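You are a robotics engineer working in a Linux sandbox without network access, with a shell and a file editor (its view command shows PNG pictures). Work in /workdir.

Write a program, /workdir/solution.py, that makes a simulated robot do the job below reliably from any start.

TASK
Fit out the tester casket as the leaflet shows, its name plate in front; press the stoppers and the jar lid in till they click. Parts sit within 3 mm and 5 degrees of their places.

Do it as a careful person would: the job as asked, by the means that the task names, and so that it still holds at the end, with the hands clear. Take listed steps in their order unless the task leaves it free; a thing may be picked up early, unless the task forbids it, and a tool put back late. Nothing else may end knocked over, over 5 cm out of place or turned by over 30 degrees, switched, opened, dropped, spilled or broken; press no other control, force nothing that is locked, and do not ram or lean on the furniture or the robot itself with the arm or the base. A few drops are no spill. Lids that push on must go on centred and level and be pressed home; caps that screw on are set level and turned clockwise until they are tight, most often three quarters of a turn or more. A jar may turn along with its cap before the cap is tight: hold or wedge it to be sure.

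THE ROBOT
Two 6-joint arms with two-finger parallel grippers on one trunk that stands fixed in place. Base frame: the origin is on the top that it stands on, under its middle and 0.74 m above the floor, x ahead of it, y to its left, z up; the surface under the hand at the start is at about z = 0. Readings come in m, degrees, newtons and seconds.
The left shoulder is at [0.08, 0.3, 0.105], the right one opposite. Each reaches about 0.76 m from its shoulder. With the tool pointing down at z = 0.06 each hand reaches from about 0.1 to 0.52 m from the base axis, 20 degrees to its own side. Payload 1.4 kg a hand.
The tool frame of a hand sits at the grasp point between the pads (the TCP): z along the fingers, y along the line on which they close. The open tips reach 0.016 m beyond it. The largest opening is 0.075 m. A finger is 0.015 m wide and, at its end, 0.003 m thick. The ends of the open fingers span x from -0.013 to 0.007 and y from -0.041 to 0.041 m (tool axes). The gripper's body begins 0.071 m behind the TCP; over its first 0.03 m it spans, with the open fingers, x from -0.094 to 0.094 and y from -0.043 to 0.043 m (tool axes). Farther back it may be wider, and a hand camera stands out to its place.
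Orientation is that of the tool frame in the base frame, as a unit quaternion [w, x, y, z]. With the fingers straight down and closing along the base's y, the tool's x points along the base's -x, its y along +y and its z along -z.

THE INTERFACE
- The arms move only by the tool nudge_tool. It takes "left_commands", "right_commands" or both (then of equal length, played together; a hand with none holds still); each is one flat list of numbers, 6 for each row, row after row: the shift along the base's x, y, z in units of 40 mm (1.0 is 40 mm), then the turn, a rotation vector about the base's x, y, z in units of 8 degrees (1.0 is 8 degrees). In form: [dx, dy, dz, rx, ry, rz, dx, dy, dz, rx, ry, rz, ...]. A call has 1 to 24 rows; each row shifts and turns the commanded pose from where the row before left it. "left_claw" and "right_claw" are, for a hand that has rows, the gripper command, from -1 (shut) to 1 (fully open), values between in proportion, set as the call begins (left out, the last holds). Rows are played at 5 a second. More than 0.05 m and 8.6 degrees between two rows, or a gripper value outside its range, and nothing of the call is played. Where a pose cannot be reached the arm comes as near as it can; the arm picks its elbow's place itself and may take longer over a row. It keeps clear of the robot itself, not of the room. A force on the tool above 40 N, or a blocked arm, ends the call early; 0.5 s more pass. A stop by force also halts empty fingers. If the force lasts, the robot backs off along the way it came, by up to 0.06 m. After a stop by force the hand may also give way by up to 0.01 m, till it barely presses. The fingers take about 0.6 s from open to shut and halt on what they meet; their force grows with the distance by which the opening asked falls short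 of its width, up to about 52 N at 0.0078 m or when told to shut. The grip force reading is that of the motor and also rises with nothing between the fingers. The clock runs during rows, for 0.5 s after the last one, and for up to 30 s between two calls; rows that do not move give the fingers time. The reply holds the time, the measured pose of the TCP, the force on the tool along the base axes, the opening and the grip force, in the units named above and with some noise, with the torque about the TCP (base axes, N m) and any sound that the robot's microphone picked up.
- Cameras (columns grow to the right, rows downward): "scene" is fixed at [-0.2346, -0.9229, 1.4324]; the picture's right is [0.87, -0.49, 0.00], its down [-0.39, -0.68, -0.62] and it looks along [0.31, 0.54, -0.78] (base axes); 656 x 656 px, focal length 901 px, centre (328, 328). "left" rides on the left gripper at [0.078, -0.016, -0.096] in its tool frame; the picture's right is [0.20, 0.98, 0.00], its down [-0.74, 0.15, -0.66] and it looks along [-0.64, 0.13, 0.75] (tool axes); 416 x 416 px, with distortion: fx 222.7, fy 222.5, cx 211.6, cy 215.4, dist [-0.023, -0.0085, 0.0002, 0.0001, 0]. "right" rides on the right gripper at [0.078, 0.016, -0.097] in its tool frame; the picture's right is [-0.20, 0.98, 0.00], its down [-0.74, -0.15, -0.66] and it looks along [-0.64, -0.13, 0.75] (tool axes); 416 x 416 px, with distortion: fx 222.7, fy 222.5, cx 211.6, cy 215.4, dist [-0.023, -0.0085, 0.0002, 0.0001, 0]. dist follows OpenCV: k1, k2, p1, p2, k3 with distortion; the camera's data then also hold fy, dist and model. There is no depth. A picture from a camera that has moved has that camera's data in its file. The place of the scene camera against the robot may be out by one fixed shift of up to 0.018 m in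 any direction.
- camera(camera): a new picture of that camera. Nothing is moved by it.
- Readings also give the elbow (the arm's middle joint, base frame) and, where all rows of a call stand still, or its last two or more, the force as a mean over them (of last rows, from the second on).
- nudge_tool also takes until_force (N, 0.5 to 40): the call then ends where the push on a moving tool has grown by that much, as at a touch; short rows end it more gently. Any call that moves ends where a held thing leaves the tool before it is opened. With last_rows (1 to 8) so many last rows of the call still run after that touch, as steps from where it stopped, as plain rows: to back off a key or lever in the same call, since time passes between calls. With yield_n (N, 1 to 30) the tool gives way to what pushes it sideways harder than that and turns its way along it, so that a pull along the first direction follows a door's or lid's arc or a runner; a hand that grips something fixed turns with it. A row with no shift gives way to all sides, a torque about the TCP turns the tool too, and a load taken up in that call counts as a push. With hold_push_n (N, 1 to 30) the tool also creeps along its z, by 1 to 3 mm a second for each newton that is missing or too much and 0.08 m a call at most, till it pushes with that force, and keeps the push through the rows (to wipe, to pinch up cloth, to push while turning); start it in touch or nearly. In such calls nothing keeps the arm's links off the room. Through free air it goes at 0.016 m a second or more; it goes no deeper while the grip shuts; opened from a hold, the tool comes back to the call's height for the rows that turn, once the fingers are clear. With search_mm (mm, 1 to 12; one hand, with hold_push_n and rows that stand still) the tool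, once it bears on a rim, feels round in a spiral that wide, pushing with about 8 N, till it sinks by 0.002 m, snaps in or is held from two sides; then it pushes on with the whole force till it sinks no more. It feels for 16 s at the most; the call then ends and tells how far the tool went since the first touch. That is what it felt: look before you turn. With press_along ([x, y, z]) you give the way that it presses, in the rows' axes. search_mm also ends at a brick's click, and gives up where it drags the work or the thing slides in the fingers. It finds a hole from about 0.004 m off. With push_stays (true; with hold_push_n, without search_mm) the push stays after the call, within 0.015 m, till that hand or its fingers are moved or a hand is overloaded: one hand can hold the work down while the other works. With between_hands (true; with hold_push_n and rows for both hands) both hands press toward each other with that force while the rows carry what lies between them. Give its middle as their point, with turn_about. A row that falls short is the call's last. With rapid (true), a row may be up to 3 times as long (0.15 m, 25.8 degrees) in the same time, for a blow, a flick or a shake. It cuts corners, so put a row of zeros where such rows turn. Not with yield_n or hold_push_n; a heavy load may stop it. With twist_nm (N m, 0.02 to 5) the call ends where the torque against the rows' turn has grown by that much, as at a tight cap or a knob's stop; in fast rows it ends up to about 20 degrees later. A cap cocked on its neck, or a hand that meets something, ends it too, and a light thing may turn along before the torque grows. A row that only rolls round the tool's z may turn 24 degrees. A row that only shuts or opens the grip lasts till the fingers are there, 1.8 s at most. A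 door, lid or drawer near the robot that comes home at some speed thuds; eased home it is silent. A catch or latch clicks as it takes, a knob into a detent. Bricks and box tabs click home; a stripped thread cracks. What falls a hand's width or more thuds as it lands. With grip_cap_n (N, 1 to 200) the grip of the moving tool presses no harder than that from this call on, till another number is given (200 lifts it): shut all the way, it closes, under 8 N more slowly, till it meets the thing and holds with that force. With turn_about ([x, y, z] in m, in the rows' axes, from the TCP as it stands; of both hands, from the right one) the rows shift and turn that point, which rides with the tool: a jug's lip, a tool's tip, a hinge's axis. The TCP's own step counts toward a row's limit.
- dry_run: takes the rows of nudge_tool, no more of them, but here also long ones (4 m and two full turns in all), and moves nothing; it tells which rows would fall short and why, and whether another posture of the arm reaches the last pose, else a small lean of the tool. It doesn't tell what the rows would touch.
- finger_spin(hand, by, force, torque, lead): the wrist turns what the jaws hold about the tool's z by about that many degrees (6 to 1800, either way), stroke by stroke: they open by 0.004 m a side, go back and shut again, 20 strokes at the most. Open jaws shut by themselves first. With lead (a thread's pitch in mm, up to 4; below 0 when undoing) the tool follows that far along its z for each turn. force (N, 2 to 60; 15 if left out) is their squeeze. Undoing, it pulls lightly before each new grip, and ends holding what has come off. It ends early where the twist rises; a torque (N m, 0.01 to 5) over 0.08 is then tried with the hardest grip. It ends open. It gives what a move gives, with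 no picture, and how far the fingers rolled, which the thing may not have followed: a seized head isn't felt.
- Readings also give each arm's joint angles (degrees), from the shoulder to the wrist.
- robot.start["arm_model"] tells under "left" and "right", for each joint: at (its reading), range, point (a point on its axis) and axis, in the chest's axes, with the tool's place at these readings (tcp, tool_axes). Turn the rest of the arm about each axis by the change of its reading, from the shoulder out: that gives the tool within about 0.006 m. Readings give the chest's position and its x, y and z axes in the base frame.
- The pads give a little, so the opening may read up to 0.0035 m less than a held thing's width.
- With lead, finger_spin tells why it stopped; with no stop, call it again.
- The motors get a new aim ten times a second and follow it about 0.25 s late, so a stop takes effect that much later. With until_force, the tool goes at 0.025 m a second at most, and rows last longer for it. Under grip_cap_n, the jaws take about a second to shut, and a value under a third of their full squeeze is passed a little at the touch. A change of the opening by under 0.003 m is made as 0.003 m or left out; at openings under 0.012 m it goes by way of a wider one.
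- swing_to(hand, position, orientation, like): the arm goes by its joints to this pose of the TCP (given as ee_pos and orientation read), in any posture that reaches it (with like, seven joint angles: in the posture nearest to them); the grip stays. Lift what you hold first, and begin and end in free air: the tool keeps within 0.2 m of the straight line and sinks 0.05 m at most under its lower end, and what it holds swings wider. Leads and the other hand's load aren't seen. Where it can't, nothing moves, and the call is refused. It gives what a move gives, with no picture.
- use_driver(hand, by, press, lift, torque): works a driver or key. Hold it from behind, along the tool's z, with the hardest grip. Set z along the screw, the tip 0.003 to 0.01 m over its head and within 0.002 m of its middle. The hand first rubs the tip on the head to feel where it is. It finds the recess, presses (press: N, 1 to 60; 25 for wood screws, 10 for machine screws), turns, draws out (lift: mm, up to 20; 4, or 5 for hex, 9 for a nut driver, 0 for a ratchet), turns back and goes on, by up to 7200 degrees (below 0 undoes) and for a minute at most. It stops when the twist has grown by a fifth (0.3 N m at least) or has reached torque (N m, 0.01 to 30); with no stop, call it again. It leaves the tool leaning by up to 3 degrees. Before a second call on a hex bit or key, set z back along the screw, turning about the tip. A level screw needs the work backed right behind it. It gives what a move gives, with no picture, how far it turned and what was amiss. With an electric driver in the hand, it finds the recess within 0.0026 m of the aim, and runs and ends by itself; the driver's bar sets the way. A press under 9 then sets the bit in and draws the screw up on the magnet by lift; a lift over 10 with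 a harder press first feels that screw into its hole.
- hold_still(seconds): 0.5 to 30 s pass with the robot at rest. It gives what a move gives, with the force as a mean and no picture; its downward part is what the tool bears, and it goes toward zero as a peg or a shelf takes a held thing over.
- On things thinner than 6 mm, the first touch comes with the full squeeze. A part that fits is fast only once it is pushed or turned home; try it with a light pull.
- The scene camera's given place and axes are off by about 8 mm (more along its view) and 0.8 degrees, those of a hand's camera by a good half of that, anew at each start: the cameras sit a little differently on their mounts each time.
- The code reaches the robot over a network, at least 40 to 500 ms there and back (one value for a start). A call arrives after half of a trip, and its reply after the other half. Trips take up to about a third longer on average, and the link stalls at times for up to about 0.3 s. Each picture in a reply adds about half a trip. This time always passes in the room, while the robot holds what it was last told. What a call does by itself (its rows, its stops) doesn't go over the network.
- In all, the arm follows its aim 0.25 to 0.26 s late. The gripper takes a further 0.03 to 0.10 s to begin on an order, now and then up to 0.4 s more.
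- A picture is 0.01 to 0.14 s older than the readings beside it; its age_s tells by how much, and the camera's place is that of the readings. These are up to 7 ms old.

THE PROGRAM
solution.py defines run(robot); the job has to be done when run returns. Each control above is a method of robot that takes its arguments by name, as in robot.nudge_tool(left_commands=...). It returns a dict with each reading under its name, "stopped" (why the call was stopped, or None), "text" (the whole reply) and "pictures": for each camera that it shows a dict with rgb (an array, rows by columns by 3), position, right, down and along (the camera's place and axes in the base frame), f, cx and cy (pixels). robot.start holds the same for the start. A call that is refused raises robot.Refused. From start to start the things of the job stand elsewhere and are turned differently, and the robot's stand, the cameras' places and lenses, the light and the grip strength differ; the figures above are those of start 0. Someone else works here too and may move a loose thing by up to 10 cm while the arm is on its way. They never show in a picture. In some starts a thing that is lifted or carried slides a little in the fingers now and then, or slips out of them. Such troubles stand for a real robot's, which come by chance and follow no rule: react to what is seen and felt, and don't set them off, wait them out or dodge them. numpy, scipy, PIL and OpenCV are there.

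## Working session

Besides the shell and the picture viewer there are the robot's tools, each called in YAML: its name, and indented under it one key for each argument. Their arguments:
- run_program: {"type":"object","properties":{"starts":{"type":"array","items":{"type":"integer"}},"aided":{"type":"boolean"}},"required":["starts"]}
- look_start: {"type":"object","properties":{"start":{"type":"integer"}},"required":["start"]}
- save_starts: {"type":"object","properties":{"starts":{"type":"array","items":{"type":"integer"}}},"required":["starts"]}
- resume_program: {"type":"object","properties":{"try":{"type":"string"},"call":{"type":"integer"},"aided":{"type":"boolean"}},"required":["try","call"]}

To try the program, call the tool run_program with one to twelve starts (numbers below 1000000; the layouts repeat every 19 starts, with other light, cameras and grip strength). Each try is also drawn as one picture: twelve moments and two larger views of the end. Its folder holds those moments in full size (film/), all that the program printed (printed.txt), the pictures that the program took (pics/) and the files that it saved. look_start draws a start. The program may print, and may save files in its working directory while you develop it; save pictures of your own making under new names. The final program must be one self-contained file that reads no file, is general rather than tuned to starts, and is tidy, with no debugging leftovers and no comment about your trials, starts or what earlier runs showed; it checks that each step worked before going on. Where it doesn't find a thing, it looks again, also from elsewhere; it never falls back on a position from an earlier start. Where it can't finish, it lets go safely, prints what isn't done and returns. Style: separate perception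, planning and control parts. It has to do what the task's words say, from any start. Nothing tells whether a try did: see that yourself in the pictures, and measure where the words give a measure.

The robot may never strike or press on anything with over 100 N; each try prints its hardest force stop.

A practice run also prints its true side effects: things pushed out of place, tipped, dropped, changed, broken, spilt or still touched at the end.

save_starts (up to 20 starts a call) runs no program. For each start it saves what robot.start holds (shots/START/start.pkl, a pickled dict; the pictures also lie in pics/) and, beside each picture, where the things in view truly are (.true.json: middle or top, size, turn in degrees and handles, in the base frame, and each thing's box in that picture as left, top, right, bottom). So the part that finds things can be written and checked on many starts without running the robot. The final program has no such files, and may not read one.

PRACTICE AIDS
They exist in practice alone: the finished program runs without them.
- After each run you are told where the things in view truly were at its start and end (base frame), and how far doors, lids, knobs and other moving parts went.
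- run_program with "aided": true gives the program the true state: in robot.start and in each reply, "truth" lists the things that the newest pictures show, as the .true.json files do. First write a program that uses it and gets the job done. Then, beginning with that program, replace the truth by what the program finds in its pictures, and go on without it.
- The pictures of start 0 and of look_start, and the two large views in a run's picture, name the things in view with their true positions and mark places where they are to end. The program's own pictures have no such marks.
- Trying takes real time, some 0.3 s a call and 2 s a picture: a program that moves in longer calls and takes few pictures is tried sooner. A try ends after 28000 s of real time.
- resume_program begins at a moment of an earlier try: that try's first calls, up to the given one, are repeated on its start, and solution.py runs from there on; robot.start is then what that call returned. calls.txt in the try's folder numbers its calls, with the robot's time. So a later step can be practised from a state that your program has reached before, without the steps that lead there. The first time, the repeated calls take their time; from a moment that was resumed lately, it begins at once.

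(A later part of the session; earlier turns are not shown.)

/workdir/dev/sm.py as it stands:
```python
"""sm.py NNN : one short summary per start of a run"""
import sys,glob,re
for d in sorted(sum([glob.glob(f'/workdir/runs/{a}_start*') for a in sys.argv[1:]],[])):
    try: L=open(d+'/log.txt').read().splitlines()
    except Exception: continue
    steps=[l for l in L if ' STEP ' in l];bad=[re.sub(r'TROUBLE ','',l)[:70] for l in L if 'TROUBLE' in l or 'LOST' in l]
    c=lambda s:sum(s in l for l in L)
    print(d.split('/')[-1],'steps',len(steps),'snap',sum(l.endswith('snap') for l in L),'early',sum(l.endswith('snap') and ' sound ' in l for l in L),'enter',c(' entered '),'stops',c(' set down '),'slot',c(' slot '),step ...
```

run_program:
  starts: [111,112,113,114,115,116,117,118,119,128]
  aided: true

```text
start 111: the program ran to its end; ended at 2165 s after 1138 calls; force stops 0; side effects: none; picture: runs/026_start111/film.png
truly, at the start (base frame, m): tester casket middle [0.359, -0.093, 0.021], turned -172.0 degrees; long divider middle [0.414, -0.386, 0.022], turned -86.0 degrees; short divider middle [0.362, -0.338, 0.022], turned -86.0 degrees; short divider middle [0.369, -0.441, 0.022], turned -86.0 degrees; short divider middle [0.318, -0.393, 0.022], turned -86.0 degrees; red decanter middle [0.125, 0.168, 0.032], turned 173.0 degrees; green decanter middle [0.17, -0.082, 0.032], turned -42.0 degrees; blue decanter middle [0.443, 0.195, 0.032], turned 9.0 degrees; purple decanter middle [0.274, 0.235, 0.032], turned 131.0 degrees; yellow decanter middle [0.423, -0.194, 0.032], turned 0.0 degrees; white decanter middle [0.255, 0.102, 0.032], turned -47.0 degrees; oudh jar middle [0.383, 0.094, 0.028], turned -174.0 degrees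; copper funnel middle [0.433, 0.298, 0.028], turned 19.0 degrees; decanter stopper middle [0.201, -0.014, 0.009], turned -122.0 degrees; decanter stopper middle [0.202, -0.172, 0.009], turned -31.0 degrees; decanter stopper middle [0.464, -0.377, 0.009], turned 115.0 degrees
truly, at the end (base frame, m): tester casket middle [0.215, 0.004, 0.021], turned -90.0 degrees; long divider middle [0.214, 0.004, 0.025], turned 90.0 degrees; short divider middle [0.215, 0.003, 0.025], turned 0.0 degrees; short divider middle [0.215, 0.046, 0.025], turned 0.0 degrees; short divider middle [0.215, -0.039, 0.025], turned 0.0 degrees; red decanter middle [0.234, 0.066, 0.042], turned 90.0 degrees; green decanter middle [0.234, 0.026, 0.042], turned -90.0 degrees; blue decanter middle [0.235, -0.018, 0.042], turned -90.0 degrees; purple decanter middle [0.194, 0.066, 0.042], turned -180.0 degrees; yellow decanter middle [0.193, 0.025, 0.042], turned -89.0 degrees; white decanter middle [0.194, -0.019, 0.042], turned 91.0 degrees; oudh jar middle [0.236, -0.059, 0.038], turned 9.0 degrees; copper funnel middle [0.193, -0.06, 0.038], turned -71.0 degrees; decanter stopper middle [0.194, -0.019, 0.079], turned -16.0 degrees; decanter stopper middle [0.234, 0.066, 0.079], turned -32.0 degrees; decanter stopper middle [0.193, 0.025, 0.079], turned 46.0 degrees
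323 TROUBLE the divider did not go down
calls 1138 t 2165 cpu 131

start 112: the program ran to its end; ended at 2025 s after 1115 calls; force stops 0; side effects: none; picture: runs/026_start112/film.png
truly, at the start (base frame, m): tester casket middle [0.35, 0.05, 0.021], turned -90.0 degrees; long divider middle [0.504, -0.231, 0.022], turned -96.0 degrees; short divider middle [0.461, -0.174, 0.022], turned -96.0 degrees; short divider middle [0.451, -0.278, 0.022], turned -96.0 degrees; short divider middle [0.408, -0.221, 0.022], turned -96.0 degrees; red decanter middle [0.229, 0.329, 0.032], turned -76.0 degrees; green decanter middle [0.541, 0.322, 0.032], turned 23.0 degrees; blue decanter middle [0.384, 0.209, 0.032], turned -159.0 degrees; purple decanter middle [0.308, 0.207, 0.032], turned -15.0 degrees; yellow decanter middle [0.245, 0.172, 0.032], turned 21.0 degrees; white decanter middle [0.363, 0.294, 0.032], turned 164.0 degrees; oudh jar middle [0.483, 0.194, 0.028], turned -143.0 degrees; copper funnel middle [0.475, 0.038, 0.028], turned 157.0 degrees; decanter stopper middle [0.268, -0.03, 0.009], turned 103.0 degrees; decanter stopper middle [0.234, -0.042, 0.009], turned 1.0 degrees; decanter stopper middle [0.187, 0.036, 0.009], turned -149.0 degrees
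truly, at the end (base frame, m): tester casket middle [0.207, 0.01, 0.021], turned -90.0 degrees; long divider middle [0.207, 0.01, 0.025], turned 90.0 degrees; short divider middle [0.207, -0.032, 0.025], turned 180.0 degrees; short divider middle [0.207, 0.01, 0.025], turned 0.0 degrees; short divider middle [0.207, 0.052, 0.025], turned 180.0 degrees; red decanter middle [0.227, 0.073, 0.042], turned -90.0 degrees; green decanter middle [0.227, 0.03, 0.042], turned -90.0 degrees; blue decanter middle [0.228, -0.01, 0.042], turned 89.0 degrees; purple decanter middle [0.186, 0.074, 0.042], turned -1.0 degrees; yellow decanter middle [0.185, 0.031, 0.042], turned -91.0 degrees; white decanter middle [0.186, -0.011, 0.042], turned 87.0 degrees; oudh jar middle [0.227, -0.054, 0.038], turned 24.0 degrees; copper funnel middle [0.187, -0.052, 0.038], turned 139.0 degrees; decanter stopper middle [0.227, 0.073, 0.079], turned 15.0 degrees; decanter stopper middle [0.186, 0.074, 0.079], turned 106.0 degrees; decanter stopper middle [0.186, -0.011, 0.079], turned -18.0 degrees
505 LOST yellow decanter [0.244 0.172 0.000]
513 FOUND yellow decanter [0.218 0.221 0.032] [0.0 0.0 1.0] False |T [0.218 0.221 0.032] 27 0
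calls 1115 t 2025 cpu 135

start 113: the program ran to its end; ended at 2703 s after 1315 calls; force stops 0; side effects: none; picture: runs/026_start113/film.png
truly, at the start (base frame, m): tester casket middle [0.287, 0.125, 0.021], turned 15.0 degrees; long divider middle [0.465, -0.146, 0.022], turned -96.0 degrees; short divider middle [0.423, -0.089, 0.022], turned -96.0 degrees; short divider middle [0.412, -0.193, 0.022], turned -96.0 degrees; short divider middle [0.37, -0.136, 0.022], turned -96.0 degrees; red decanter middle [0.454, 0.02, 0.032], turned -132.0 degrees; green decanter middle [0.446, 0.172, 0.032], turned 108.0 degrees; blue decanter middle [0.309, 0.431, 0.032], turned 95.0 degrees; purple decanter middle [0.432, 0.268, 0.032], turned -107.0 degrees; yellow decanter middle [0.155, 0.388, 0.032], turned -81.0 degrees; white decanter middle [0.283, 0.293, 0.032], turned -31.0 degrees; oudh jar middle [0.206, 0.244, 0.028], turned -14.0 degrees; copper funnel middle [0.368, 0.338, 0.028], turned -56.0 degrees; decanter stopper middle [0.22, -0.238, 0.009], turned 52.0 degrees; decanter stopper middle [0.308, -0.067, 0.009], turned -173.0 degrees; decanter stopper middle [0.538, -0.259, 0.009], turned -39.0 degrees
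truly, at the end (base frame, m): tester casket middle [0.207, -0.002, 0.021], turned -90.0 degrees; long divider middle [0.207, -0.002, 0.025], turned -90.0 degrees; short divider middle [0.207, 0.04, 0.025], turned -180.0 degrees; short divider middle [0.207, -0.002, 0.025], turned -180.0 degrees; short divider middle [0.207, -0.044, 0.025], turned -180.0 degrees; red decanter middle [0.227, 0.062, 0.042], turned -180.0 degrees; green decanter middle [0.227, 0.021, 0.042], turned 1.0 degrees; blue decanter middle [0.228, -0.023, 0.042], turned 91.0 degrees; purple decanter middle [0.185, 0.06, 0.042], turned 0.0 degrees; yellow decanter middle [0.186, 0.019, 0.042], turned 90.0 degrees; white decanter middle [0.185, -0.022, 0.042], turned -179.0 degrees; oudh jar middle [0.228, -0.065, 0.038], turned 19.0 degrees; copper funnel middle [0.188, -0.064, 0.038], turned 18.0 degrees; decanter stopper middle [0.185, 0.06, 0.079], turned 108.0 degrees; decanter stopper middle [0.186, 0.019, 0.079], turned 62.0 degrees; decanter stopper middle [0.227, 0.02, 0.079], turned 105.0 degrees
268 TROUBLE the divider strayed from its groove
288 LOST funnel [0.370 0.341 0.000]
298 FOUND funnel [0.370 0.339 0.028] [0.0 0.0 1.0] False |T [0.368 0.338 0.028] -56 0
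calls 1313 t 2703 cpu 175

start 114: the program ran to its end; ended at 1952 s after 1169 calls; force stops 0; side effects: none; picture: runs/026_start114/film.png
truly, at the start (base frame, m): tester casket middle [0.413, -0.022, 0.021], turned -170.0 degrees; long divider middle [0.466, -0.212, 0.022], turned -91.0 degrees; short divider middle [0.419, -0.159, 0.022], turned -91.0 degrees; short divider middle [0.417, -0.263, 0.022], turned -91.0 degrees; short divider middle [0.37, -0.21, 0.022], turned -91.0 degrees; red decanter middle [0.261, 0.265, 0.032], turned 171.0 degrees; green decanter middle [0.188, 0.035, 0.032], turned -65.0 degrees; purple decanter middle [0.409, 0.286, 0.032], turned 20.0 degrees; yellow decanter middle [0.479, 0.391, 0.032], turned -11.0 degrees; white decanter middle [0.262, 0.032, 0.032], turned -180.0 degrees; oudh jar middle [0.28, 0.184, 0.028], turned -172.0 degrees; copper funnel middle [0.39, 0.392, 0.028], turned -13.0 degrees; decanter stopper middle [0.432, 0.093, 0.009], turned 104.0 degrees; decanter stopper middle [0.197, -0.188, 0.009], turned 27.0 degrees; decanter stopper middle [0.317, -0.206, 0.026], turned 70.0 degrees; decanter stopper middle [0.215, -0.139, 0.009], turned 44.0 degrees
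truly, at the end (base frame, m): tester casket middle [0.209, -0.003, 0.021], turned -90.0 degrees; long divider middle [0.208, -0.003, 0.025], turned 90.0 degrees; short divider middle [0.208, -0.045, 0.025], turned -180.0 degrees; short divider middle [0.209, 0.039, 0.025], turned -180.0 degrees; short divider middle [0.209, -0.003, 0.025], turned -180.0 degrees; red decanter middle [0.228, 0.061, 0.042], turned 90.0 degrees; green decanter middle [0.229, 0.02, 0.042], turned -180.0 degrees; blue decanter middle [0.229, -0.022, 0.042], turned 0.0 degrees; purple decanter middle [0.186, 0.061, 0.042], turned 0.0 degrees; yellow decanter middle [0.187, 0.019, 0.042], turned -91.0 degrees; white decanter middle [0.187, -0.024, 0.042], turned -93.0 degrees; oudh jar middle [0.229, -0.065, 0.038], turned -37.0 degrees; copper funnel middle [0.188, -0.065, 0.038], turned 45.0 degrees; decanter stopper middle [0.228, 0.061, 0.079], turned 64.0 degrees; decanter stopper middle [0.186, 0.061, 0.08], turned 105.0 degrees; decanter stopper middle [0.229, 0.02, 0.079], turned 75.0 degrees
calls 1169 t 1952 cpu 107

start 115: the program ran to its end; ended at 4499 s after 2834 calls; force stops 0; side effects: none; picture: runs/026_start115/film.png
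truly, at the start (base frame, m): tester casket middle [0.213, -0.003, 0.021], turned -70.0 degrees; long divider middle [0.427, -0.303, 0.022], turned -91.0 degrees; short divider middle [0.379, -0.251, 0.022], turned -91.0 degrees; short divider middle [0.378, -0.355, 0.022], turned -91.0 degrees; short divider middle [0.331, -0.302, 0.022], turned -91.0 degrees; red decanter middle [0.375, 0.001, 0.032], turned -59.0 degrees; green decanter middle [0.029, 0.096, 0.032], turned -15.0 degrees; blue decanter middle [0.157, 0.275, 0.032], turned -113.0 degrees; yellow decanter middle [0.475, 0.265, 0.032], turned 46.0 degrees; white decanter middle [0.237, 0.279, 0.032], turned -128.0 degrees; oudh jar middle [0.405, -0.067, 0.028], turned -14.0 degrees; copper funnel middle [0.528, 0.186, 0.028], turned 101.0 degrees; decanter stopper middle [0.341, -0.113, 0.009], turned -179.0 degrees; decanter stopper middle [0.342, -0.077, 0.009], turned -126.0 degrees; decanter stopper middle [0.279, -0.306, 0.009], turned -25.0 degrees; decanter stopper middle [0.13, -0.178, 0.009], turned 34.0 degrees
truly, at the end (base frame, m): tester casket middle [0.207, -0.001, 0.021], turned -90.0 degrees; long divider middle [0.206, -0.001, 0.025], turned -90.0 degrees; short divider middle [0.206, -0.001, 0.025], turned 180.0 degrees; short divider middle [0.206, -0.043, 0.025], turned 0.0 degrees; short divider middle [0.207, 0.041, 0.025], turned 0.0 degrees; red decanter middle [0.228, 0.063, 0.042], turned 0.0 degrees; green decanter middle [0.226, 0.02, 0.042], turned -89.0 degrees; blue decanter middle [0.227, -0.022, 0.042], turned -90.0 degrees; purple decanter middle [0.185, 0.062, 0.042], turned 177.0 degrees; yellow decanter middle [0.186, 0.021, 0.042], turned 180.0 degrees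; white decanter middle [0.185, -0.02, 0.042], turned 89.0 degrees; oudh jar middle [0.226, -0.062, 0.038], turned 19.0 degrees; copper funnel middle [0.185, -0.064, 0.038], turned -59.0 degrees; decanter stopper middle [0.187, 0.022, 0.079], turned 60.0 degrees; decanter stopper middle [0.342, -0.077, 0.009], turned -126.0 degrees; decanter stopper middle [0.167, -0.346, 0.009], turned -39.0 degrees
Stopped: the stopper was not picked up. Not done: stopper of the purple decanter, stopper of the blue decanter, stopper of the green decanter, stopper of the red decanter, lid of the jar.
420 TROUBLE the funnel did not go in
477 LOST blue decanter [0.154 0.278 0.000]
480 FOUND blue decanter [0.154 0.195 0.032] [0.0 0.0 1.0] False |T [0.156 0.192 0.032] -114 0
calls 2834 t 4499 cpu 601

start 116: the program ran to its end; ended at 2239 s after 1156 calls; force stops 0; side effects: none; picture: runs/026_start116/film.png
truly, at the start (base frame, m): tester casket middle [0.3, -0.229, 0.021], turned 2.0 degrees; long divider middle [0.477, -0.408, 0.022], turned -90.0 degrees; short divider middle [0.429, -0.356, 0.022], turned -90.0 degrees; short divider middle [0.43, -0.46, 0.022], turned -90.0 degrees; short divider middle [0.381, -0.409, 0.022], turned -90.0 degrees; red decanter middle [0.503, 0.226, 0.032], turned 59.0 degrees; green decanter middle [0.355, 0.252, 0.032], turned 107.0 degrees; blue decanter middle [0.161, 0.11, 0.032], turned -57.0 degrees; purple decanter middle [0.281, 0.084, 0.032], turned 170.0 degrees; yellow decanter middle [0.141, -0.11, 0.032], turned -26.0 degrees; white decanter middle [0.371, 0.036, 0.032], turned -66.0 degrees; oudh jar middle [0.295, 0.162, 0.028], turned 109.0 degrees; copper funnel middle [0.357, -0.066, 0.028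], turned -66.0 degrees; decanter stopper middle [0.45, -0.208, 0.009], turned -119.0 degrees; decanter stopper middle [0.319, -0.452, 0.009], turned -124.0 degrees; decanter stopper middle [0.514, -0.194, 0.009], turned -68.0 degrees
truly, at the end (base frame, m): tester casket middle [0.208, -0.022, 0.021], turned -90.0 degrees; long divider middle [0.208, -0.022, 0.025], turned -90.0 degrees; short divider middle [0.208, -0.064, 0.025], turned 0.0 degrees; short divider middle [0.208, 0.02, 0.025], turned 0.0 degrees; short divider middle [0.208, -0.023, 0.025], turned 0.0 degrees; red decanter middle [0.228, 0.042, 0.042], turned 0.0 degrees; green decanter middle [0.228, 0.001, 0.042], turned 0.0 degrees; blue decanter middle [0.23, -0.044, 0.042], turned -91.0 degrees; purple decanter middle [0.188, 0.041, 0.042], turned 0.0 degrees; yellow decanter middle [0.188, -0.002, 0.042], turned 89.0 degrees; white decanter middle [0.188, -0.044, 0.042], turned -90.0 degrees; oudh jar middle [0.228, -0.084, 0.038], turned 112.0 degrees; copper funnel middle [0.186, -0.086, 0.038], turned -5.0 degrees; decanter stopper middle [0.228, 0.042, 0.079], turned 104.0 degrees; decanter stopper middle [0.187, -0.002, 0.079], turned 58.0 degrees; decanter stopper middle [0.23, -0.044, 0.079], turned -15.0 degrees
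313 TROUBLE the divider did not go down
calls 1156 t 2239 cpu 126

start 117: the program ran to its end; ended at 2053 s after 1134 calls; force stops 0; side effects: none; picture: runs/026_start117/film.png
truly, at the start (base frame, m): tester casket middle [0.382, -0.054, 0.021], turned -35.0 degrees; long divider middle [0.481, -0.316, 0.022], turned -92.0 degrees; short divider middle [0.434, -0.262, 0.022], turned -92.0 degrees; short divider middle [0.431, -0.366, 0.022], turned -92.0 degrees; short divider middle [0.385, -0.313, 0.022], turned -92.0 degrees; red decanter middle [0.546, 0.355, 0.032], turned 32.0 degrees; blue decanter middle [0.201, -0.014, 0.032], turned -136.0 degrees; purple decanter middle [0.288, 0.202, 0.032], turned -165.0 degrees; yellow decanter middle [0.323, 0.118, 0.032], turned 103.0 degrees; white decanter middle [0.143, 0.11, 0.032], turned -49.0 degrees; oudh jar middle [0.442, 0.227, 0.028], turned -165.0 degrees; copper funnel middle [0.226, 0.179, 0.028], turned -137.0 degrees; decanter stopper middle [0.545, -0.292, 0.009], turned 104.0 degrees; decanter stopper middle [0.218, -0.306, 0.009], turned -102.0 degrees; decanter stopper middle [0.298, -0.515, 0.009], turned 64.0 degrees; decanter stopper middle [0.417, -0.476, 0.009], turned -152.0 degrees
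truly, at the end (base frame, m): tester casket middle [0.207, -0.012, 0.021], turned -90.0 degrees; long divider middle [0.207, -0.012, 0.025], turned 90.0 degrees; short divider middle [0.207, 0.03, 0.025], turned -180.0 degrees; short divider middle [0.207, -0.054, 0.025], turned 1.0 degrees; short divider middle [0.207, -0.012, 0.025], turned -180.0 degrees; red decanter middle [0.226, 0.052, 0.042], turned -89.0 degrees; green decanter middle [0.228, 0.01, 0.042], turned -180.0 degrees; blue decanter middle [0.227, -0.033, 0.042], turned -180.0 degrees; purple decanter middle [0.185, 0.05, 0.042], turned 91.0 degrees; yellow decanter middle [0.185, 0.01, 0.042], turned -90.0 degrees; white decanter middle [0.186, -0.034, 0.042], turned -179.0 degrees; oudh jar middle [0.228, -0.076, 0.038], turned -72.0 degrees; copper funnel middle [0.186, -0.075, 0.038], turned 117.0 degrees; decanter stopper middle [0.185, 0.01, 0.079], turned 61.0 degrees; decanter stopper middle [0.227, -0.033, 0.079], turned -15.0 degrees; decanter stopper middle [0.228, 0.01, 0.079], turned 77.0 degrees
calls 1134 t 2053 cpu 130

start 118: the program ran to its end; ended at 2996 s after 1683 calls; force stops 0; side effects: none; picture: runs/026_start118/film.png
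truly, at the start (base frame, m): tester casket middle [0.41, -0.071, 0.021], turned 17.0 degrees; long divider middle [0.473, -0.31, 0.022], turned -90.0 degrees; short divider middle [0.425, -0.258, 0.022], turned -90.0 degrees; short divider middle [0.425, -0.362, 0.022], turned -90.0 degrees; short divider middle [0.377, -0.31, 0.022], turned -90.0 degrees; red decanter middle [0.339, 0.115, 0.032], turned -127.0 degrees; green decanter middle [0.333, 0.047, 0.032], turned 129.0 degrees; blue decanter middle [0.447, 0.121, 0.032], turned -122.0 degrees; purple decanter middle [0.442, 0.284, 0.032], turned 51.0 degrees; yellow decanter middle [0.54, 0.214, 0.032], turned -43.0 degrees; white decanter middle [0.187, 0.041, 0.032], turned 169.0 degrees; oudh jar middle [0.116, 0.037, 0.028], turned -32.0 degrees; copper funnel middle [0.208, 0.237, 0.028], turned -95.0 degrees; decanter stopper middle [0.395, -0.177, 0.009], turned -13.0 degrees; decanter stopper middle [0.21, -0.3, 0.009], turned 156.0 degrees; decanter stopper middle [0.342, -0.314, 0.009], turned -105.0 degrees
truly, at the end (base frame, m): tester casket middle [0.211, 0.003, 0.021], turned -90.0 degrees; long divider middle [0.21, 0.003, 0.025], turned -90.0 degrees; short divider middle [0.211, 0.003, 0.025], turned 0.0 degrees; short divider middle [0.21, -0.04, 0.025], turned 0.0 degrees; short divider middle [0.211, 0.045, 0.025], turned 0.0 degrees; red decanter middle [0.231, 0.066, 0.042], turned -90.0 degrees; green decanter middle [0.233, 0.025, 0.042], turned 180.0 degrees; blue decanter middle [0.231, -0.017, 0.042], turned 179.0 degrees; purple decanter middle [0.189, 0.066, 0.042], turned 0.0 degrees; yellow decanter middle [0.189, 0.025, 0.042], turned -90.0 degrees; white decanter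 middle [0.19, -0.018, 0.042], turned 90.0 degrees; oudh jar middle [0.232, -0.06, 0.038], turned 160.0 degrees; copper funnel middle [0.191, -0.061, 0.038], turned 75.0 degrees; decanter stopper middle [0.233, 0.025, 0.079], turned -29.0 degrees; decanter stopper middle [0.189, 0.025, 0.079], turned 29.0 degrees; decanter stopper middle [0.189, 0.066, 0.079], turned 16.0 degrees
80 LOST white decanter [0.187 0.041 0.001]
92 FOUND white decanter [0.187 0.041 0.032] [0.0 0.0 1.0] False |T [0.187 0.041 0.032] 169 0
99 LOST white decanter [0.187 0.041 0.000]
calls 1683 t 2996 cpu 268

start 119: the program ran to its end; ended at 1696 s after 768 calls; force stops 0; side effects: none; picture: runs/026_start119/film.png
truly, at the start (base frame, m): tester casket middle [0.406, 0.095, 0.021], turned 2.0 degrees; long divider middle [0.504, -0.123, 0.022], turned -92.0 degrees; short divider middle [0.458, -0.07, 0.022], turned -92.0 degrees; short divider middle [0.454, -0.174, 0.022], turned -92.0 degrees; short divider middle [0.408, -0.12, 0.022], turned -92.0 degrees; red decanter middle [0.596, 0.489, 0.032], turned 110.0 degrees; green decanter middle [0.2, 0.159, 0.032], turned -116.0 degrees; blue decanter middle [0.375, 0.454, 0.032], turned 127.0 degrees; purple decanter middle [0.165, 0.397, 0.032], turned -24.0 degrees; yellow decanter middle [0.333, 0.219, 0.032], turned 34.0 degrees; white decanter middle [0.293, 0.487, 0.032], turned -112.0 degrees; oudh jar middle [0.301, 0.318, 0.028], turned 74.0 degrees; copper funnel middle [0.413, 0.297, 0.028], turned 83.0 degrees; decanter stopper middle [0.378, -0.266, 0.009], turned 85.0 degrees; decanter stopper middle [0.494, 0.183, 0.009], turned -113.0 degrees; decanter stopper middle [0.287, -0.291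, 0.009], turned -2.0 degrees
truly, at the end (base frame, m): tester casket middle [0.231, 0.024, 0.032], turned -86.0 degrees; long divider middle [0.504, -0.123, 0.022], turned -92.0 degrees; short divider middle [0.458, -0.07, 0.022], turned -92.0 degrees; short divider middle [0.454, -0.174, 0.022], turned -92.0 degrees; short divider middle [0.408, -0.12, 0.022], turned -92.0 degrees; red decanter middle [0.596, 0.489, 0.032], turned 110.0 degrees; green decanter middle [0.2, 0.159, 0.032], turned -116.0 degrees; blue decanter middle [0.375, 0.454, 0.032], turned 127.0 degrees; purple decanter middle [0.165, 0.397, 0.032], turned -24.0 degrees; yellow decanter middle [0.333, 0.219, 0.032], turned 34.0 degrees; white decanter middle [0.293, 0.487, 0.032], turned -112.0 degrees; oudh jar middle [0.301, 0.318, 0.028], turned 74.0 degrees; copper funnel middle [0.413, 0.297, 0.028], turned 83.0 degrees; decanter stopper middle [0.378, -0.266, 0.009], turned 85.0 degrees; decanter stopper middle [0.494, 0.183, 0.009], turned -113.0 degrees; decanter stopper middle [0.287, -0.291, 0.009], turned -2.0 degrees
Stopped: the casket was not found. Not done: name plate to the front, long divider, short divider, short divider, short divider, funnel, jar, blue decanter, green decanter, red decanter, white decanter, yellow decanter, purple decanter, stopper of the white decanter, stopper of the yellow decanter, stopper of the purple decanter, stopper of the blue decanter, stopper of the green decanter, stopper of the red decanter, lid of the jar.
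140 TROUBLE the name plate was not seen
533 TROUBLE the casket was not found
541 LOST casket [0.236 -0.000 -0.000]
calls 768 t 1695 cpu 257

start 128: the program ran to its end; ended at 2100 s after 1107 calls; force stops 0; side effects: none; picture: runs/026_start128/film.png
truly, at the start (base frame, m): tester casket middle [0.3, 0.1, 0.021], turned -90.0 degrees; long divider middle [0.426, -0.184, 0.022], turned -88.0 degrees; short divider middle [0.376, -0.134, 0.022], turned -88.0 degrees; short divider middle [0.38, -0.238, 0.022], turned -88.0 degrees; short divider middle [0.33, -0.187, 0.022], turned -88.0 degrees; red decanter middle [0.239, 0.237, 0.032], turned -42.0 degrees; green decanter middle [0.493, 0.524, 0.032], turned -112.0 degrees; blue decanter middle [0.318, 0.549, 0.032], turned 119.0 degrees; purple decanter middle [0.431, 0.04, 0.032], turned -93.0 degrees; yellow decanter middle [0.236, 0.359, 0.032], turned -147.0 degrees; white decanter middle [0.123, 0.151, 0.032], turned 113.0 degrees; oudh jar middle [0.421, 0.149, 0.028], turned -142.0 degrees; copper funnel middle [0.158, 0.394, 0.028], turned -127.0 degrees; decanter stopper middle [0.183, -0.151, 0.009], turned 160.0 degrees; decanter stopper middle [0.136, -0.004, 0.009], turned 92.0 degrees; decanter stopper middle [0.24, -0.355, 0.009], turned 113.0 degrees
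truly, at the end (base frame, m): tester casket middle [0.217, 0.061, 0.021], turned -90.0 degrees; long divider middle [0.217, 0.061, 0.025], turned -90.0 degrees; short divider middle [0.217, 0.103, 0.025], turned 180.0 degrees; short divider middle [0.217, 0.061, 0.025], turned 180.0 degrees; short divider middle [0.217, 0.019, 0.025], turned 180.0 degrees; red decanter middle [0.238, 0.124, 0.042], turned -92.0 degrees; green decanter middle [0.239, 0.081, 0.042], turned 180.0 degrees; blue decanter middle [0.236, 0.039, 0.042], turned 90.0 degrees; purple decanter middle [0.196, 0.124, 0.042], turned -90.0 degrees; yellow decanter middle [0.197, 0.081, 0.042], turned 180.0 degrees; white decanter middle [0.195, 0.039, 0.042], turned 0.0 degrees; oudh jar middle [0.239, -0.003, 0.038], turned -23.0 degrees; copper funnel middle [0.197, -0.002, 0.038], turned -37.0 degrees; decanter stopper middle [0.197, 0.081, 0.079], turned -150.0 degrees; decanter stopper middle [0.239, 0.081, 0.079], turned 134.0 degrees; decanter stopper middle [0.238, 0.124, 0.079], turned 60.0 degrees
941 LOST stopper [0.114 0.068 0.009]
950 FOUND stopper [0.098 0.081 0.009] [-0.762 0.648 0.000] False |T [0.197 0.081 0.079] -150 0;[0.239 0.080 0.
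950 TROUBLE no way to carry the stopper
calls 1107 t 2100 cpu 130
```

```bash
cd /workdir; python3 dev/sm.py 026 | cut -c1-520
```

```text
026_start111 steps 21 snap 7 early 0 enter 16 stops 8 slot 52 t 2150 cpu 129) | 323 the divider did not go down
026_start112 steps 21 snap 7 early 0 enter 15 stops 8 slot 30 t 2011 cpu 133) | 505 LOST yellow decanter [0.244 0.172 0.000]
026_start113 steps 24 snap 7 early 0 enter 16 stops 11 slot 30 t 2671 cpu 173) | 268 the divider strayed from its groove; 288 LOST funnel [0.370 0.341 0.000]; 369 the left arm was stopped (stopped in row 7 (left hand): the held t; 369 the left arm was stopped (stopped in row 7 (left hand): the held t; 372 LOST blue decanter [0.383 0.363 0.066]; 722 the yellow decanter is not in its cell; 722 the yellow decanter is not in its cell; 868 the left arm was stopped (left hand out of reach, approached as fa; 872 the left 
026_start114 steps 21 snap 7 early 0 enter 16 stops 9 slot 28 t 1938 cpu 106) | 
026_start115 steps 27 snap 2 early 0 enter 15 stops 5 slot 37 t 4250 cpu 566) | 420 the funnel did not go in; 477 LOST blue decanter [0.154 0.278 0.000]; 808 the yellow decanter is not in its cell; 808 the yellow decanter is not in its cell; 929 LOST stopper [0.274 -0.184 0.009]; 946 LOST stopper [0.274 -0.184 0.009]; 963 LOST stopper [0.274 -0.184 0.009]; 980 LOST stopper [0.273 -0.184 0.009]; 997 LOST stopper [0.274 -0.184 0.009]; 1014 LOST stopper [0.274 -0.184 0.009]; 1031 LOST stopper [0.274 -0.184 0.009]; 104
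026_start116 steps 21 snap 7 early 0 enter 15 stops 9 slot 53 t 2224 cpu 125) | 313 the divider did not go down
026_start117 steps 21 snap 7 early 0 enter 16 stops 8 slot 29 t 2037 cpu 129) | 
026_start118 steps 24 snap 7 early 0 enter 16 stops 8 slot 29 t 2986 cpu 267) | 80 LOST white decanter [0.187 0.041 0.001]; 99 LOST white decanter [0.187 0.041 0.000]; 118 LOST white decanter [0.187 0.041 0.001]; 137 LOST white decanter [0.187 0.041 0.001]; 156 LOST white decanter [0.188 0.042 0.000]; 175 LOST white decanter [0.188 0.042 0.000]; 194 LOST white decanter [0.187 0.041 0.000]; 213 LOST white decanter [0.186 0.041 0.000]; 232 LOST white decanter [0.188 0.042 0.000]; 251 LOST white decanter [0.187 0.041 
026_start119 steps 5 snap 0 early 0 enter 0 stops 1 slot 0 t 1559 cpu 238) | 140 the name plate was not seen; 533 the casket was not found; 541 LOST casket [0.236 -0.000 -0.000]; 552 LOST casket [0.235 0.007 0.000]; 579 the casket was not found; 587 LOST casket [0.236 0.008 0.000]; 594 LOST casket [0.240 -0.002 0.000]; 620 the casket was not found; 628 LOST casket [0.235 0.009 -0.000]; 639 LOST casket [0.235 0.013 0.000]; 656 LOST casket [0.236 -0.002 -0.000]; 667 LOST casket [0.235 -0.003 -0.000]; 694 the casket w
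026_start128 steps 23 snap 7 early 0 enter 16 stops 7 slot 30 t 2084 cpu 129) | 941 LOST stopper [0.114 0.068 0.009]; 950 no way to carry the stopper; 959 LOST stopper [0.112 0.068 0.009]; 967 no way to carry the stopper
```

```bash
cd /workdir && grep -v " sight \| fingers\| spot " runs/026_start119/log.txt | awk '$1<150' | grep -v "find .* 0\.[0-4][0-9]$" | cut -c1-135 | head -60
```

```text
82 chi left 21.05
82 chi left 15.84
82 chi left 19.73
82 chi left 18.39
82 chi left 26.11
82 chi left 38.21
82 chi left 32.17
106 chi left 19.87
106 chi left 18.39
106 chi left 17.09
106 chi left 27.04
106 chi left 40.31
106 chi left 39.01
121 find leaflet [0.557 0.202] -6.59 0.31 0.86
121 find divider rack [0.466 -0.161] 87.32 0.68 0.57
121 find stopper rack [0.310 -0.137] 85.29 0.58 0.65
121 find long divider [0.520 -0.135] -97.75 1.00 0.94
121 find short divider [0.479 -0.076] -97.73 0.40 0.73
121 find short divider [0.465 -0.178] -97.87 0.52 0.90
121 find short divider [0.411 -0.126] -95.66 0.50 0.76
121 find red decanter [0.597 0.515] 18.78 0.54 0.82
121 find green decanter [0.216 0.146] -23.96 0.41 0.62
121 find blue decanter [0.368 0.481] -54.62 0.53 0.62
121 find purple decanter [0.116 0.420] -22.62 0.60 0.53
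121 find jar [-0.059 -0.467] 0.00 0.63 0.80
121 find funnel [0.406 0.326] -0.00 0.39 0.63
121 find lid [0.357 0.395] 0.00 0.59 0.70
121 find stopper [0.288 -0.305] -9.29 0.43 0.75
121 find stopper [0.386 -0.262] 77.64 0.41 0.63
121 find stopper [0.493 0.146] -113.07 0.38 0.54
121 find stopper [0.233 -0.267] 19.31 0.38 0.67
121 find stopper [0.206 0.039] 49.67 0.36 0.62
121 find stopper [0.663 -0.069] -32.12 0.32 0.51
121 plate 1 0.00 0.00
121 plate -1 0.00 0.00
123 plate 1 0.00 0.00
123 plate -1 0.00 0.00
126 plate 1 0.00 0.00
126 plate -1 0.00 0.00
128 plate 1 0.00 0.00
128 plate -1 0.00 0.00
131 plate 1 0.00 0.00
131 plate -1 0.00 0.00
133 plate 1 0.00 0.00
133 plate -1 0.00 0.00
136 plate 1 0.00 0.00
136 plate -1 0.00 0.00
138 plate 1 0.00 0.00
138 plate -1 0.00 0.00
140 TROUBLE the name plate was not seen
```

```bash
cd /workdir; ls; wc -l src/*; ls runs 2>/dev/null | tail
```

```text
__pycache__
bench
build.py
core.py
dev
mont.py
pics
runs
shots
solution.py
src
start0
v
   195 src/a_base.py
   175 src/b_shapes.py
   184 src/c_vision.py
   124 src/d_calib.py
   148 src/e_bench.py
   241 src/f_find.py
   116 src/f_lost.py
   132 src/g_plan.py
   270 src/h_grasp.py
   151 src/m_arm.py
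   298 src/n_rig.py
   269 src/p_hand.py
   247 src/q_job.py
  2550 total
026_start111
026_start112
026_start113
026_start114
026_start115
026_start116
026_start117
026_start118
026_start119
026_start128
```

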